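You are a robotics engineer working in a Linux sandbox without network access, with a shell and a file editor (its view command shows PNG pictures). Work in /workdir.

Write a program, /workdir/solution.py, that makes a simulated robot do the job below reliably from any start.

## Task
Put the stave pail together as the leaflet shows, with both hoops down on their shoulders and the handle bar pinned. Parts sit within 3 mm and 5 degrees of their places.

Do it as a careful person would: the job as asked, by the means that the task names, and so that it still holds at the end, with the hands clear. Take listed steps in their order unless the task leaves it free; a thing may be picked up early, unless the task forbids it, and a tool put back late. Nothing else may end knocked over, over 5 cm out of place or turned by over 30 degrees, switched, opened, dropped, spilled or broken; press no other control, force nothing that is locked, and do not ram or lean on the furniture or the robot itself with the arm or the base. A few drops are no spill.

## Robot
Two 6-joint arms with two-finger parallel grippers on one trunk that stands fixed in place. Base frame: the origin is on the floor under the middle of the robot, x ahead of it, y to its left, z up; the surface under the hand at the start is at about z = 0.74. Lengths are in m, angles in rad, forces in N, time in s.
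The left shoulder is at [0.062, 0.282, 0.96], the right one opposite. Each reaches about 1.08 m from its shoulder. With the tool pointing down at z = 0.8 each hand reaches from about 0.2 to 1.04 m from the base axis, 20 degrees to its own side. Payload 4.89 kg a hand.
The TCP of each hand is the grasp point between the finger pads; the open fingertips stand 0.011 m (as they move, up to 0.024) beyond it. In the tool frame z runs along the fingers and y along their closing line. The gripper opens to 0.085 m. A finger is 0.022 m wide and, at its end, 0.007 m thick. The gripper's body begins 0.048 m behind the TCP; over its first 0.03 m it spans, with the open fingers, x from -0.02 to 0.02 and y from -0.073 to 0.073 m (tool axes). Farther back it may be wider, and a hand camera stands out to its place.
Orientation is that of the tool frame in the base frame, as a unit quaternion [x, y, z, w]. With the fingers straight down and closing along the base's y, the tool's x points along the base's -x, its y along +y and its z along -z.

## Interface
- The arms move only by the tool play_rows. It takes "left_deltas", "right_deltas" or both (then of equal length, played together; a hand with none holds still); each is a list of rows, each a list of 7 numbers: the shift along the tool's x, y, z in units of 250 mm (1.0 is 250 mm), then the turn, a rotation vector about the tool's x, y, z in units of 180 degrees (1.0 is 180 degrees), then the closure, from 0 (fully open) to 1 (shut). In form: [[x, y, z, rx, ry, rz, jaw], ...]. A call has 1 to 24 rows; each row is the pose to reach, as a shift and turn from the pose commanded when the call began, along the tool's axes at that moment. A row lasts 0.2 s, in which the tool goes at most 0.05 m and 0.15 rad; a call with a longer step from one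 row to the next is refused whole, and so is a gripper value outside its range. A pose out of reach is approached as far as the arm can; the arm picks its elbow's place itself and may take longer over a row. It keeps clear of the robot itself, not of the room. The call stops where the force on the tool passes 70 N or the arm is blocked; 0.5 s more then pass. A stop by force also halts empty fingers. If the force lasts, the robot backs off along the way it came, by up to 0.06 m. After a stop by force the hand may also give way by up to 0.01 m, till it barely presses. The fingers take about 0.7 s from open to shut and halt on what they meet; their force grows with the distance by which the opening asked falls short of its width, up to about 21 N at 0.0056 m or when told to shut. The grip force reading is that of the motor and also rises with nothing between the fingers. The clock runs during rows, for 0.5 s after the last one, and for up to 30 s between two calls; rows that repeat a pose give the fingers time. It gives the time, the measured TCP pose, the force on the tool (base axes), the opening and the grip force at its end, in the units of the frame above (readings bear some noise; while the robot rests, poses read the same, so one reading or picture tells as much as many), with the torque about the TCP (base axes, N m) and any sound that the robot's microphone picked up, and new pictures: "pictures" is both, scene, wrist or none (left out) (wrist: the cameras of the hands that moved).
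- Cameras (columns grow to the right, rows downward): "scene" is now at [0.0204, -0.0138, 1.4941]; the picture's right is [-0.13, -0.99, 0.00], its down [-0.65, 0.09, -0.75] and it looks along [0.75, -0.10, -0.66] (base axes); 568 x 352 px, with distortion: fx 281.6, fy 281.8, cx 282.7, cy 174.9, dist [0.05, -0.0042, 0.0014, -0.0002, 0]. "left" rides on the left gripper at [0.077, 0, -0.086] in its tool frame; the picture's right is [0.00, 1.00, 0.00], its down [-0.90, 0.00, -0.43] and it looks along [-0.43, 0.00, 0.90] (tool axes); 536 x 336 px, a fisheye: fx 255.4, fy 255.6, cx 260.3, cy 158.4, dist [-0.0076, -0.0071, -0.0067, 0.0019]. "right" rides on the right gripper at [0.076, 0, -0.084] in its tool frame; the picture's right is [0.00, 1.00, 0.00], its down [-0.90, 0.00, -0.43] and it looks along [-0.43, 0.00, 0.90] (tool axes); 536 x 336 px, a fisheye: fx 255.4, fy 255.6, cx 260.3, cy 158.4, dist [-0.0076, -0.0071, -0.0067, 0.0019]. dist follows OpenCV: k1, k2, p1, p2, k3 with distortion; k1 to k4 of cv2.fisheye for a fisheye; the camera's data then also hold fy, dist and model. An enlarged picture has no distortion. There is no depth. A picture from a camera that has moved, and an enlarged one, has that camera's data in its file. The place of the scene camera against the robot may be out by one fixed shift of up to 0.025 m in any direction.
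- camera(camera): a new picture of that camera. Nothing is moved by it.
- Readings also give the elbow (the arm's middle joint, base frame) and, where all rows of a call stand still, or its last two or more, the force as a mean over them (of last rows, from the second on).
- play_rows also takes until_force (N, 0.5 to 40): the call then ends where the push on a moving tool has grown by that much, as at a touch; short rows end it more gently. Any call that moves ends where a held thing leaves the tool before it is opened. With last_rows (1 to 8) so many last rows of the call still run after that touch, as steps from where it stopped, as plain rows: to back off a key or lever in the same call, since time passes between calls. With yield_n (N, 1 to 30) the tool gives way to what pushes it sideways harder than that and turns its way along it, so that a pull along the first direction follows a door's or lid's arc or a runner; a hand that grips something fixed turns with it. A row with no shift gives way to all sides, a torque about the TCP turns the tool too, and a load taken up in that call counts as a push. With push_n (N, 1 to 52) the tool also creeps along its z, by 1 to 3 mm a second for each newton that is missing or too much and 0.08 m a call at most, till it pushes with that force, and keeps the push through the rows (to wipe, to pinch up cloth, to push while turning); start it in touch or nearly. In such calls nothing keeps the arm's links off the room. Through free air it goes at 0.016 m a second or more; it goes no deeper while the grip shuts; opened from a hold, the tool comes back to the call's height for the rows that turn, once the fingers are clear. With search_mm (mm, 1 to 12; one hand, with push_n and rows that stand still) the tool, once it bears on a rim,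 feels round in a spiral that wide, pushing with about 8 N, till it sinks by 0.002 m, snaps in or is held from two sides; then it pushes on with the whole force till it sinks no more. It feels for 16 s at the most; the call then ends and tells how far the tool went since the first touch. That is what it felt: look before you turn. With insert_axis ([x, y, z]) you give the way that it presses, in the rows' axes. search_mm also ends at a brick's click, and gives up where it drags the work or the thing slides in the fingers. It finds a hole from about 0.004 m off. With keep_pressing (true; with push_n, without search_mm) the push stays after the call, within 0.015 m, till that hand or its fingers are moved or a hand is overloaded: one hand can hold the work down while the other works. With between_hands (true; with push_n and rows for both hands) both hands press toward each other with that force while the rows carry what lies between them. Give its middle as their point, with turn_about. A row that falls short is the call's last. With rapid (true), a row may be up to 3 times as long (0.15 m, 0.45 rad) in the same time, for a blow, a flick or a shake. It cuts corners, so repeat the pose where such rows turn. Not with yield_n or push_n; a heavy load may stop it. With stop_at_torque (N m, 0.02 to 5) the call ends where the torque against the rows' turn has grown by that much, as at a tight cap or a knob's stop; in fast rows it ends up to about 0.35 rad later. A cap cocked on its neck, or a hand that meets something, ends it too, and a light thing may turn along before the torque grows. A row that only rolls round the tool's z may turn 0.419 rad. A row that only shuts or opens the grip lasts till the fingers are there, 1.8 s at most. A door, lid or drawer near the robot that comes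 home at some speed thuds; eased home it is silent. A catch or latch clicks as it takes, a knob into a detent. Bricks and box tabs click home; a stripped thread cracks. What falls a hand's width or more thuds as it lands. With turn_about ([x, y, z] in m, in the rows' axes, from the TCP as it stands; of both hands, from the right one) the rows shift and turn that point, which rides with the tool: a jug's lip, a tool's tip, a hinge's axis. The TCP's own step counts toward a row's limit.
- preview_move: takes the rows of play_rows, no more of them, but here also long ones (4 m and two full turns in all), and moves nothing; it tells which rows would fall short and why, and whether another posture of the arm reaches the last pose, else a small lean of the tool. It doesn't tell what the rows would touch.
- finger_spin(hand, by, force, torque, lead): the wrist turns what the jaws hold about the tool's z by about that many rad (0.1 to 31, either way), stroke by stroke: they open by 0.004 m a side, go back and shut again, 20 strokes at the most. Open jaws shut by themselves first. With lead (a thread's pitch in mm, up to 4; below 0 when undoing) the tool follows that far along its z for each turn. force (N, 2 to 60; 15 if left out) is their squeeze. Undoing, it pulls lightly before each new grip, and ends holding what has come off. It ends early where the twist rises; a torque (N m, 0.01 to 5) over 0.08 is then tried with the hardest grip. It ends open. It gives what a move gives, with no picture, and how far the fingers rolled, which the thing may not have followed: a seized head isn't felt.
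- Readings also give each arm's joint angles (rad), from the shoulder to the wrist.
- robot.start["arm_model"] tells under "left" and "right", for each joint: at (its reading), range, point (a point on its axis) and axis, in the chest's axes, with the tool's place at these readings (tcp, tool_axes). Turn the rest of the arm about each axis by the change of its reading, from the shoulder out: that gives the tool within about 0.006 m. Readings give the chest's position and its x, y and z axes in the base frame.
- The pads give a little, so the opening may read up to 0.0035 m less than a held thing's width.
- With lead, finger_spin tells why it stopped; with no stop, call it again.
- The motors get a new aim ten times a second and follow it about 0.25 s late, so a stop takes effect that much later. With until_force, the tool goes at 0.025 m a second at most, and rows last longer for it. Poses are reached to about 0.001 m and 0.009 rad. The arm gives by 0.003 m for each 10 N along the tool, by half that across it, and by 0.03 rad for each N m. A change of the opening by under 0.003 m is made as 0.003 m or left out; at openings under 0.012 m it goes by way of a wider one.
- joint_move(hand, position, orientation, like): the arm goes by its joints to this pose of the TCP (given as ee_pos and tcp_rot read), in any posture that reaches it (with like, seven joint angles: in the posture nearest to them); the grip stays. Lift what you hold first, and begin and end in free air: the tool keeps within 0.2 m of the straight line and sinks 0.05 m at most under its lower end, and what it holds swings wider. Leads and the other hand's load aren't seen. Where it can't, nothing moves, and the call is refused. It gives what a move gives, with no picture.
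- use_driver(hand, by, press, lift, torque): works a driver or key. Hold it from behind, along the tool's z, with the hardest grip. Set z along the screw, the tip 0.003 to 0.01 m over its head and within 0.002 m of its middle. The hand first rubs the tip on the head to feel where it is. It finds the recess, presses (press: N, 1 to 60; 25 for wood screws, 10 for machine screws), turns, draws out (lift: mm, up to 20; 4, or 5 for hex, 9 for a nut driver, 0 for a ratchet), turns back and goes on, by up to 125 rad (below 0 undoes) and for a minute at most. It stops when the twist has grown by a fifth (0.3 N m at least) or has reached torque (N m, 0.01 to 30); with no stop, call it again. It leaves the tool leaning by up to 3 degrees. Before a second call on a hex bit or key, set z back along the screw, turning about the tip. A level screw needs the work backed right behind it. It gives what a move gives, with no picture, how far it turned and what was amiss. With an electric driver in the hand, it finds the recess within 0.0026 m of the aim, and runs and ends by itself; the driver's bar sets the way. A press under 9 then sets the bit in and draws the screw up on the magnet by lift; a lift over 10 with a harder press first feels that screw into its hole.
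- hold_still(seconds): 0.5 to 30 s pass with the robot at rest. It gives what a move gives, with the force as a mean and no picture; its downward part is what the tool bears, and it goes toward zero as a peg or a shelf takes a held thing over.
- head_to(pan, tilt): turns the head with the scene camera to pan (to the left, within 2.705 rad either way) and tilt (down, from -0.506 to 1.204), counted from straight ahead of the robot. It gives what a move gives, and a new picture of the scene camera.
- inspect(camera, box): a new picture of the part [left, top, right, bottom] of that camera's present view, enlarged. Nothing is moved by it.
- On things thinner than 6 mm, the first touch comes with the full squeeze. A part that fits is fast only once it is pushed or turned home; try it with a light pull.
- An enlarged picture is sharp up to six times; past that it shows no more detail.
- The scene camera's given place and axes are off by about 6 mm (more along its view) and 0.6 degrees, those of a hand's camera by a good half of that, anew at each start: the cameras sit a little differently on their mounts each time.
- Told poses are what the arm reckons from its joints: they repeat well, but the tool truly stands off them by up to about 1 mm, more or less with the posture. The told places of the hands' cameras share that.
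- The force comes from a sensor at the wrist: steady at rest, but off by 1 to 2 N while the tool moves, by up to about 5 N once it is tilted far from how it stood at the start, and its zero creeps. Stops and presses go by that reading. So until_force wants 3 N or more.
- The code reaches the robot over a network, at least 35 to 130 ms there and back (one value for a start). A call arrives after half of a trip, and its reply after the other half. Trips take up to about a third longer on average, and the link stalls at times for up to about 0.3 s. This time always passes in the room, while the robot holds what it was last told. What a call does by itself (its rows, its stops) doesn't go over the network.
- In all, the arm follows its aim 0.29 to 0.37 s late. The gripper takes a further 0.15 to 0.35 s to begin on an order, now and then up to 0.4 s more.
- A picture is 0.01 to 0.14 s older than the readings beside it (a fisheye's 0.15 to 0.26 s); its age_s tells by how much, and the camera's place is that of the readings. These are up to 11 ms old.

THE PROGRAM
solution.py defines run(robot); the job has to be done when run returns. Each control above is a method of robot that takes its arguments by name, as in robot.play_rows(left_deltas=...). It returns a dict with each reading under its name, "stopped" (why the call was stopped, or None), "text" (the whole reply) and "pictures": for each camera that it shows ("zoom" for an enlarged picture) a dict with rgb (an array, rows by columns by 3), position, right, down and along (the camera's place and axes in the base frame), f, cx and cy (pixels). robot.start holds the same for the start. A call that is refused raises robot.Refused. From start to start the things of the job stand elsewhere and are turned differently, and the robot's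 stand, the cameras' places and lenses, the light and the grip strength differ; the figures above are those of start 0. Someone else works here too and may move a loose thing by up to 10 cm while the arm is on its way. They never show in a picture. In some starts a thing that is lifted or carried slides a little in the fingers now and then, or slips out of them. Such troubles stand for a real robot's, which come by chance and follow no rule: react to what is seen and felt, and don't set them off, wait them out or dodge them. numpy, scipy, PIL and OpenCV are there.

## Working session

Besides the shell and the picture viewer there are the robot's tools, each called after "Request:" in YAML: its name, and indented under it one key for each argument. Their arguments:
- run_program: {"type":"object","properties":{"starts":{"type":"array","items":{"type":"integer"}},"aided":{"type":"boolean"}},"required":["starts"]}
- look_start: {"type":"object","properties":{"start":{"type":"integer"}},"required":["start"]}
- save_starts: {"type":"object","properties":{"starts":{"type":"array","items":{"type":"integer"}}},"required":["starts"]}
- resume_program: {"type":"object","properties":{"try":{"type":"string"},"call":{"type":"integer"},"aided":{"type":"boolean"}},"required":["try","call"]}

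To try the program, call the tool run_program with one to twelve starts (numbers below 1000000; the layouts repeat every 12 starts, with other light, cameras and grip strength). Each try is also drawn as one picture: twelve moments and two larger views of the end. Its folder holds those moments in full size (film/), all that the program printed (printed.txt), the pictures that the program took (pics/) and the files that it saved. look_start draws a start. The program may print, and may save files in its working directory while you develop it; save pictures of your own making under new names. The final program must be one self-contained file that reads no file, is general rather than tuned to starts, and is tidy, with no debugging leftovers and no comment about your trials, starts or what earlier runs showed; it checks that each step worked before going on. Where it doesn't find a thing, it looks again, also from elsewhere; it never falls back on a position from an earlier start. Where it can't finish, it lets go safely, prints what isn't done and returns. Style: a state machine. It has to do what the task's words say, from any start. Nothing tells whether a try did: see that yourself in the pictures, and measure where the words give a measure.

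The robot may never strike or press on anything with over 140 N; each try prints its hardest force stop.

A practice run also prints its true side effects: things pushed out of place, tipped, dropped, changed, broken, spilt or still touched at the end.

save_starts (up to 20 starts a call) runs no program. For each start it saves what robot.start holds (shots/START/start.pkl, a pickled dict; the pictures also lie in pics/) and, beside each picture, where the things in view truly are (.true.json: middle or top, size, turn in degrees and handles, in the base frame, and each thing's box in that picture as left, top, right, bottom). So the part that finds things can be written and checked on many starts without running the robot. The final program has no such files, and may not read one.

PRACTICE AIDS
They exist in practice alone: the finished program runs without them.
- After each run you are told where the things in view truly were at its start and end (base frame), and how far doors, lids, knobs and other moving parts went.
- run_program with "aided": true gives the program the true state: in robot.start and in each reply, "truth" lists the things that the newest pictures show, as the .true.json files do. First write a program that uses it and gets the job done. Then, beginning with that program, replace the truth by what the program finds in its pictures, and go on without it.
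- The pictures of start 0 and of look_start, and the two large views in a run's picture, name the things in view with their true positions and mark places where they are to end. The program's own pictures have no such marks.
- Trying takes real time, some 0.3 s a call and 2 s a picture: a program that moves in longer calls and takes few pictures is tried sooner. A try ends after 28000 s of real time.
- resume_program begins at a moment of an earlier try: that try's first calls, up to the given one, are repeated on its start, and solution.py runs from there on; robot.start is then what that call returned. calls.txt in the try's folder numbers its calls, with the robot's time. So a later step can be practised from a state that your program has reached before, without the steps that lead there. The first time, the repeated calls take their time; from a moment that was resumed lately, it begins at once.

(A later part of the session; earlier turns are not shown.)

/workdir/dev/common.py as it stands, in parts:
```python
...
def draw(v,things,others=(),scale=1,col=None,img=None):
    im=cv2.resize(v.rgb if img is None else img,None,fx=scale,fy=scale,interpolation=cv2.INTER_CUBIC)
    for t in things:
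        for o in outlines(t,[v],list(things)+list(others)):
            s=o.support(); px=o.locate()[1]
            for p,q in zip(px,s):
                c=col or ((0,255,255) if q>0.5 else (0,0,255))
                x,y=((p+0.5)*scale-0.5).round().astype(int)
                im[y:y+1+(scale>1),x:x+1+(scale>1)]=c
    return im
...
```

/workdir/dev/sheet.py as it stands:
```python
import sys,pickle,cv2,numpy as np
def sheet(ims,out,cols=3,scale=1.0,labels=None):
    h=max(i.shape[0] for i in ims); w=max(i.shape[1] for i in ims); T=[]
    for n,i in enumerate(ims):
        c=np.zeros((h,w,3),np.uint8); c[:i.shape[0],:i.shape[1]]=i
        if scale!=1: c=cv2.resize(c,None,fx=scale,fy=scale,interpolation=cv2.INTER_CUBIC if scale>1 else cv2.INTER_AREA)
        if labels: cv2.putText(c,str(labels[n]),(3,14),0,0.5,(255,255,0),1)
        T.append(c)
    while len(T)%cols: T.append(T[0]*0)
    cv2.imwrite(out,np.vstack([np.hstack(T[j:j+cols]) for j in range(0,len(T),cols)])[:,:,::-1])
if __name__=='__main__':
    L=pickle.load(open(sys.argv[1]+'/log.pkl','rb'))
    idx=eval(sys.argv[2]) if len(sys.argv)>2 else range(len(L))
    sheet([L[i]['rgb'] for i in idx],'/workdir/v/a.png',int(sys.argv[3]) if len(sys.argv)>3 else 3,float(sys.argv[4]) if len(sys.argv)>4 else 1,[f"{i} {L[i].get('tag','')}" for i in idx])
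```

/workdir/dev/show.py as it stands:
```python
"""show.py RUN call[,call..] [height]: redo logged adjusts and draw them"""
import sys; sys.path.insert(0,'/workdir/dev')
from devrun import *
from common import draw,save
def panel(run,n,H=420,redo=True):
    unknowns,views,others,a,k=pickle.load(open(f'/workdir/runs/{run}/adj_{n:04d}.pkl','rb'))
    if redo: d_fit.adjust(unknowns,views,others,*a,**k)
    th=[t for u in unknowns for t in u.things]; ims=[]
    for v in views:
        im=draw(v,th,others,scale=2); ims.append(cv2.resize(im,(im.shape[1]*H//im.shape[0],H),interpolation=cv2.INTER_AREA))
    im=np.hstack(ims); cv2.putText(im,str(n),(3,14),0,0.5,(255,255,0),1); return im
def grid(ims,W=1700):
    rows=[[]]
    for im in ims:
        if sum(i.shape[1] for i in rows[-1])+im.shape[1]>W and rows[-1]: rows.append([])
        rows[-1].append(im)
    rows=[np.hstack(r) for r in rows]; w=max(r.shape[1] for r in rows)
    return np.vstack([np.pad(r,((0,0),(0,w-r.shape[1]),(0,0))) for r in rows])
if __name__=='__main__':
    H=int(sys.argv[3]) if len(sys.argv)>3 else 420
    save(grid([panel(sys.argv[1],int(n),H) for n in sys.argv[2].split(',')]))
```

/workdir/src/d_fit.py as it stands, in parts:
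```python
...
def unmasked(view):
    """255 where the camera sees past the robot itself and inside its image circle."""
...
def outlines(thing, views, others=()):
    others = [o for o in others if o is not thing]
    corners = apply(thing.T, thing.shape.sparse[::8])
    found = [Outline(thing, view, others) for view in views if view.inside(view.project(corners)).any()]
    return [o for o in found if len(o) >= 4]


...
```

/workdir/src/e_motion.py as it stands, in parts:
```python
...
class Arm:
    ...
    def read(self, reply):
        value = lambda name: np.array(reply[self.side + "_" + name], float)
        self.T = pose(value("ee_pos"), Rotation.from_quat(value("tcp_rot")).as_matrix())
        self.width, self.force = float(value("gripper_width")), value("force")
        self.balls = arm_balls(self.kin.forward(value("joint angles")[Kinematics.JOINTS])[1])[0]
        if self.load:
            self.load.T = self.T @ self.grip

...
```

Request:
run_program:
  starts: [10]
  aided: true

```text
start 10: the program ran to its end; ended at 244 s after 166 calls; force stops 0; side effects: pail stave is still touched; picture: runs/012_start10/film.png
truly, at the start (base frame, m): pail bottom middle [0.689, 0.017, 0.754], turned -92.0 degrees; short stave middle [0.515, -0.171, 0.8], turned 173.0 degrees; short stave middle [0.846, -0.074, 0.8], turned 134.0 degrees; short stave middle [0.626, -0.144, 0.8], turned -139.0 degrees; long stave middle [0.891, -0.195, 0.755], turned -139.0 degrees; short stave middle [0.878, -0.003, 0.8], turned -44.0 degrees; short stave middle [0.831, -0.351, 0.8], turned -1.0 degrees; short stave middle [0.908, 0.351, 0.8], turned 24.0 degrees; short stave middle [0.858, 0.421, 0.8], turned 76.0 degrees; short stave middle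 [0.883, 0.294, 0.8], turned -20.0 degrees; long stave middle [0.874, 0.073, 0.829], turned 54.0 degrees; short stave middle [0.875, 0.186, 0.8], turned -102.0 degrees; short stave middle [0.813, 0.122, 0.8], turned 8.0 degrees; wide hoop middle [0.579, 0.304, 0.752], turned -4.0 degrees; narrow hoop middle [0.578, -0.296, 0.747], turned 176.0 degrees; handle bar middle [0.527, 0.04, 0.747], turned -112.0 degrees
truly, at the end (base frame, m): pail bottom middle [0.689, 0.017, 0.754], turned -92.0 degrees; short stave middle [0.728, 0.078, 0.814], turned 148.0 degrees; short stave middle [0.846, -0.074, 0.8], turned 134.0 degrees; short stave middle [0.762, 0.009, 0.814], turned 84.0 degrees; long stave middle [0.692, 0.089, 0.843], turned 178.0 degrees; short stave middle [0.878, -0.003, 0.8], turned -44.0 degrees; short stave middle [0.72, -0.049, 0.814], turned 25.0 degrees; short stave middle [0.908, 0.351, 0.8], turned 24.0 degrees; short stave middle [0.858, 0.421, 0.8], turned 76.0 degrees; short stave middle [0.883, 0.294, 0.8], turned -20.0 degrees; long stave middle [0.684, -0.056, 0.843], turned -5.0 degrees; short stave middle [0.755, 0.049, 0.821], turned 117.0 degrees; short stave middle [0.749, -0.026, 0.814], turned 54.0 degrees; wide hoop middle [0.579, 0.304, 0.752], turned -4.0 degrees; narrow hoop middle [0.578, -0.296, 0.747], turned 176.0 degrees; handle bar middle [0.527, 0.04, 0.747], turned -112.0 degrees
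Traceback (most recent call last):
  File "/workdir/dev/devrun.py", line 63, in drive
    while state and not (until and until(job,state)): state=job.step(state)
                                                            ~~~~~~~~^^^^^^^
  File "/workdir/dev/devrun.py", line 55, in step
    return state()
  File "/workdir/src/h_job.py", line 236, in set_stave
    raise Trouble("the stave stops short of the groove's floor")
e_motion.Trouble: the stave stops short of the groove's floor

  File "/workdir/dev/devrun.py", line 55, in step
    return state()
  File "/workdir/src/h_job.py", line 236, in set_stave
    raise Trouble("the stave stops short of the groove's floor")
e_motion.Trouble: the stave stops short of the groove's floor
```

```bash
cd /workdir && grep -v "^  File\|^    \|stop \|choose" runs/012_start10/log.txt | cut -c1-150 | sed 's/  */ /g' | tail -n +8 | awk '/^\[/{print; next} /bottom/{print}' | cut -c1-125
```

```text
 adj 22 2 views long [-0.5 0.2 -0.1 -2. -7.8 -1.1] s=0.81 v=214 | bottom [ 0.1 0.2 -0.1 -0.2 0.5 1. ] s=0.80 v=435
[22] t=26 cpu=2 pick right long [ 0.892 -0.195 0.755] final=False cost=5.6 along=[ 0. 0.97 -0.26] open=58
[33] t=44 cpu=3 hand_over 
[47] t=67 cpu=4 carry 
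 adj 50 2 views long [ 0.9 0.1 2. -2.3 -0.5 0. ] s=0.78 v=186 | bottom [ 0. -0.3 -0. -1.2 -1.1 -2.8] s=0.79 v=416
[50] t=70 cpu=4 set_stave slot 0
 adj 53 2 views long [-0.1 0. 0.2 -0.6 0.4 -0.1] s=0.73 v=185 | bottom [-0. -0.1 -0. -0.7 -0.4 -0.5] s=0.79 v=411
 adj 58 2 views long [-0.3 0.2 0.1 1.5 -3.6 3.5] s=0.76 v=202 | bottom [ 0.1 0.1 -0.1 0. 0.3 2.5] s=0.78 v=410
[58] t=78 cpu=7 pick right short [ 0.832 -0.351 0.8 ] final=True cost=0.4 along=[ 0.26 0. -0.97] open=30
[69] t=96 cpu=8 carry 
 adj 72 2 views short [ 0.1 -0. -0.3 2.8 -0.2 -1.2] s=0.72 v=53 | bottom [-0.2 -0. -0.1 -0.6 -0.4 0.1] s=0.80 v=324
[72] t=101 cpu=8 set_stave slot 7
 adj 75 2 views short [-0.3 0. 0.7 -1.5 -8.7 -0.8] s=0.69 v=42 | bottom [ 0.1 0.2 -0.1 -0.3 -0. -0.3] s=0.82 v=322
 adj 80 2 views short [ -0.1 -0.5 -0.2 -7.4 -16.1 -3.1] s=0.72 v=72 | bottom [-0.1 -0.1 -0.1 0.6 -0.8 -1.6] s=0.83 v=340
[80] t=109 cpu=11 pick left short [ 0.516 -0.17 0.8 ] final=True cost=0.4 along=[-0.26 0. -0.97] open=30
[91] t=129 cpu=11 carry 
 adj 94 2 views short [ 1.2 0.1 0.8 -1.7 -15.4 3.2] s=0.70 v=46 | bottom [-0.6 -0.5 0.1 1.1 0.4 -3.6] s=0.82 v=306
[94] t=134 cpu=12 set_stave slot 11
 adj 97 2 views short [ 0.2 0.1 0.9 -2.6 -5.7 3. ] s=0.68 v=40 | bottom [0.2 0.2 0.1 0.5 0.1 1.4] s=0.81 v=316
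 adj 102 2 views short [ 0.8 0.2 0. 8.2 -12.9 -33.7] s=0.68 v=75 | bottom [-0.3 -0.1 -0. -1.9 -0.5 -2. ] s=0.80 v=327
[102] t=143 cpu=18 pick left short [0.813 0.123 0.8 ] final=True cost=1.1 along=[ 0. 0. -1.] open=30
[113] t=160 cpu=18 carry 
 adj 116 2 views short [-1.7 0.1 1.7 2.1 -1.1 -0.6] s=0.71 v=141 | bottom [-0.4 0.6 0.1 0.5 0.2 0.5] s=0.76 v=303
[116] t=164 cpu=18 set_stave slot 8
 adj 119 2 views short [-0.3 -0.1 0.8 8. -2.9 -4.1] s=0.61 v=74 | bottom [0.2 0.3 0. 0. 0.1 1.5] s=0.76 v=273
 adj 124 2 views short [ 0.3 0.1 -0.6 -1.3 -15.3 25. ] s=0.54 v=92 | bottom [-0.1 0. 0.1 0.8 -0.3 -1.6] s=0.69 v=312
[124] t=172 cpu=23 pick right short [ 0.627 -0.144 0.8 ] final=True cost=1.1 along=[ 0. 0. -1.] open=30
[135] t=192 cpu=24 carry 
 adj 139 2 views short [ 1.3 0.5 1.1 -13.8 2.6 8.3] s=0.80 v=141 | bottom [ 0.9 -1.3 -0. -0.1 0. 0.2] s=0.76 v=285
[139] t=204 cpu=27 set_stave slot 9
 adj 142 2 views short [ 0.6 0.3 -0.7 7.2 -0.8 5.2] s=0.72 v=118 | bottom [ 0. 0.2 -0. 0. -0.4 -0.4] s=0.76 v=328
 adj 147 2 views short [-0.1 0.1 -0.5 -3.7 -5.2 14.8] s=0.78 v=129 | bottom [ 0.5 -0. -0. -0.6 -0.5 -0.7] s=0.77 v=332
[147] t=212 cpu=31 pick left short [0.875 0.187 0.8 ] final=True cost=1.6 along=[ 0. 0. -1.] open=30
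[158] t=232 cpu=31 carry 
 adj 162 2 views short [ 1.5 0. 1.2 -5.6 3.5 2. ] s=0.81 v=110 | bottom [-1. 0.1 0.1 0.2 0.1 0.8] s=0.71 v=278
[162] t=239 cpu=32 set_stave slot 10
 adj 165 2 views short [ 0. 0.1 1.4 -13.1 65.9 3.4] s=0.43 v=76 | bottom [-0.2 -0. 0. 0.5 0. 0.6] s=0.68 v=253
```

View /workdir/runs/012_start10/film.png

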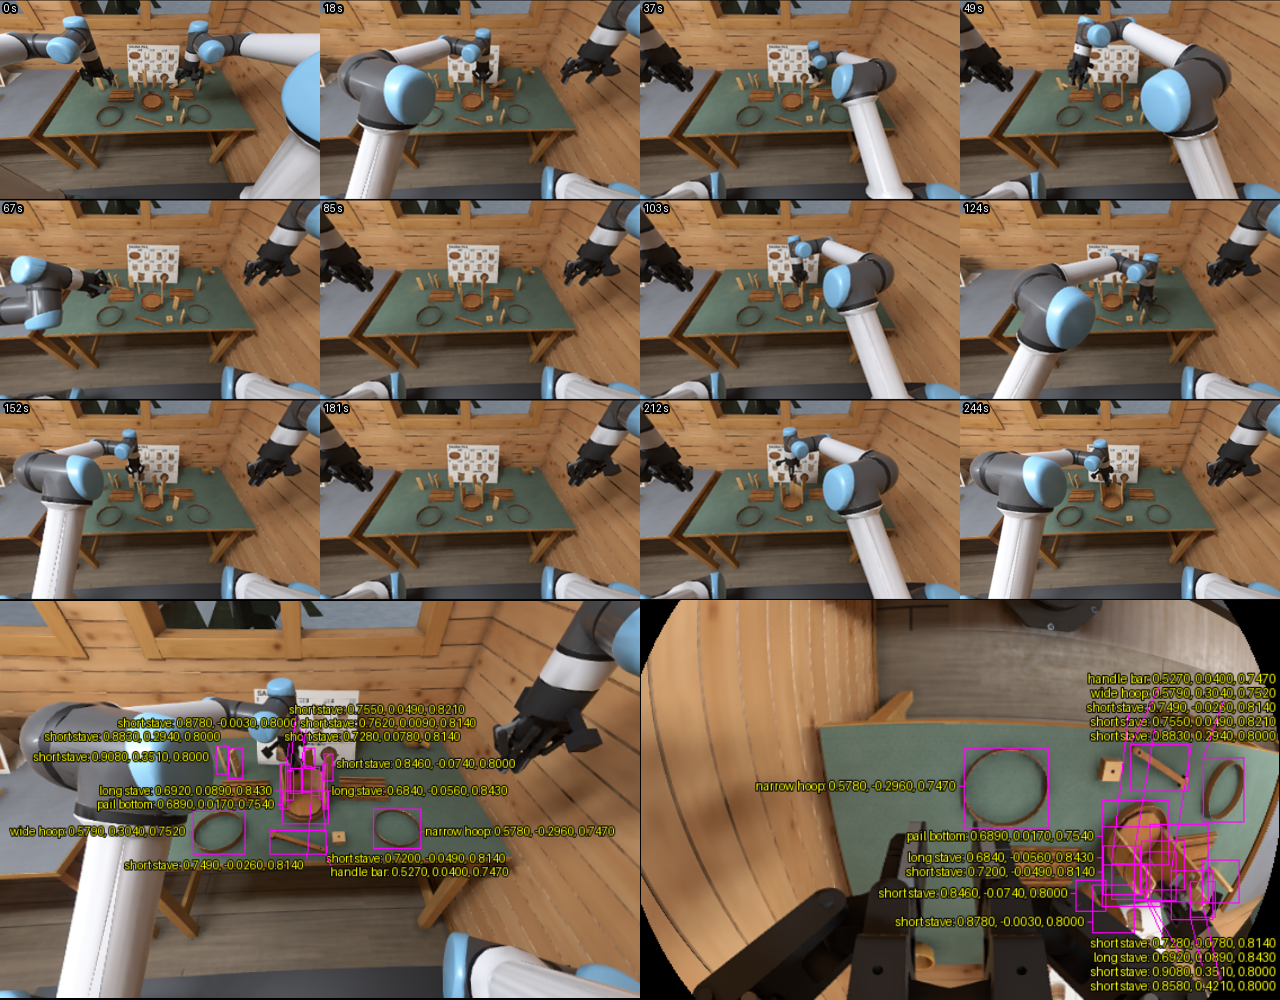

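```bash
cd /workdir && python3 - <<'E'
s=open('dev/common.py').read()
s=s.replace('''    for t in things:
        for o in outlines(t,[v]''','''    m=cv2.resize(unmasked(v),im.shape[1::-1],interpolation=cv2.INTER_NEAREST); im[cv2.Canny(m,50,100)>0]=(255,0,255)
    for t in things:
        for o in outlines(t,[v]''')
s=s.replace("im[y:y+1+(scale>1),x:x+1+(scale>1)]=c","im[y:y+1+2*(scale>1),x:x+1+2*(scale>1)]=c")
open('dev/common.py','w').write(s)
E
python3 dev/show.py 012_start10 72,94,162,165 430
```

```text
(no output)
```

View /workdir/v/a.png

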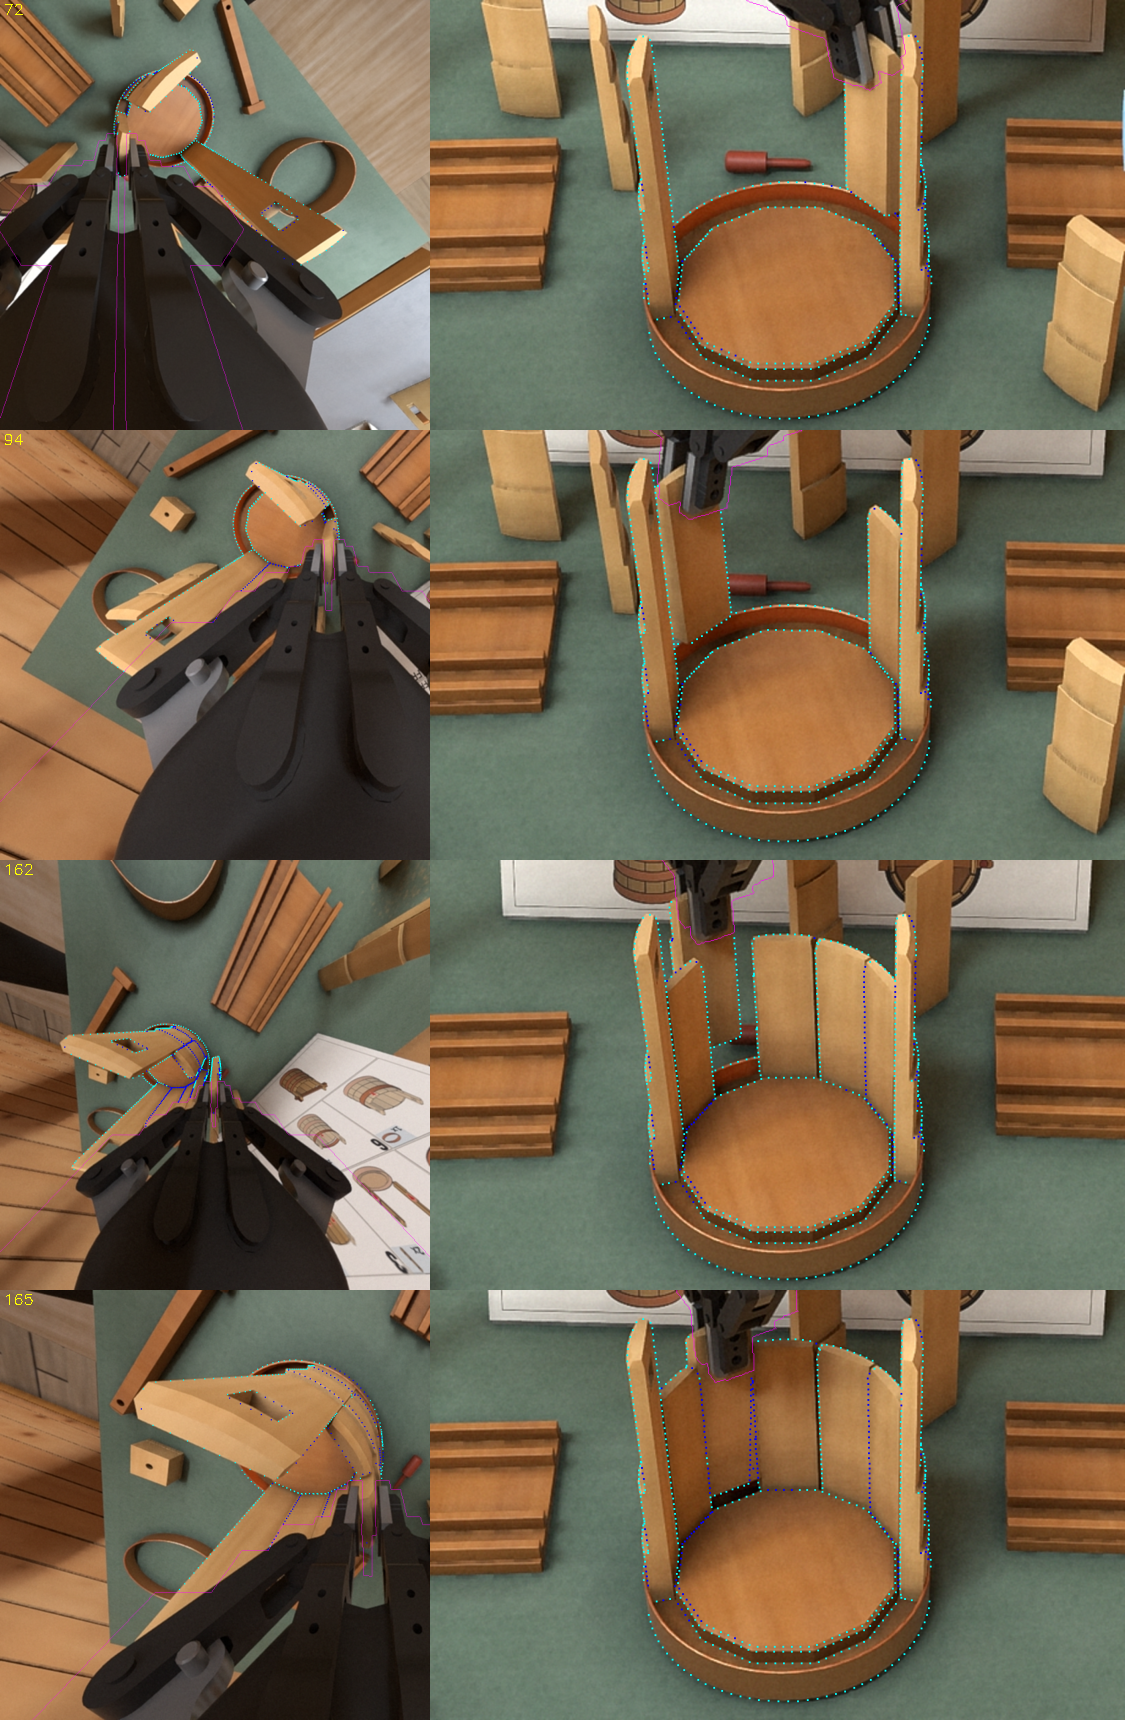

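```bash
cd /workdir; ls; wc -l src/*.py dev/*.py
```

```text
dev
pics
runs
shots
solution.py
src
start0
v
  160 src/a_geom.py
   97 src/b_camera.py
  307 src/c_shapes.py
  251 src/d_fit.py
  303 src/e_motion.py
  281 src/f_grasp.py
  253 src/h_job.py
   31 dev/colstat.py
   40 dev/common.py
   65 dev/devrun.py
   61 dev/explore_lib.py
   32 dev/oracle10.py
   22 dev/rect.py
   28 dev/regress.py
   14 dev/sheet.py
   21 dev/show.py
   16 dev/t1.py
   59 dev/t2.py
    9 dev/t3.py
 2050 total
```

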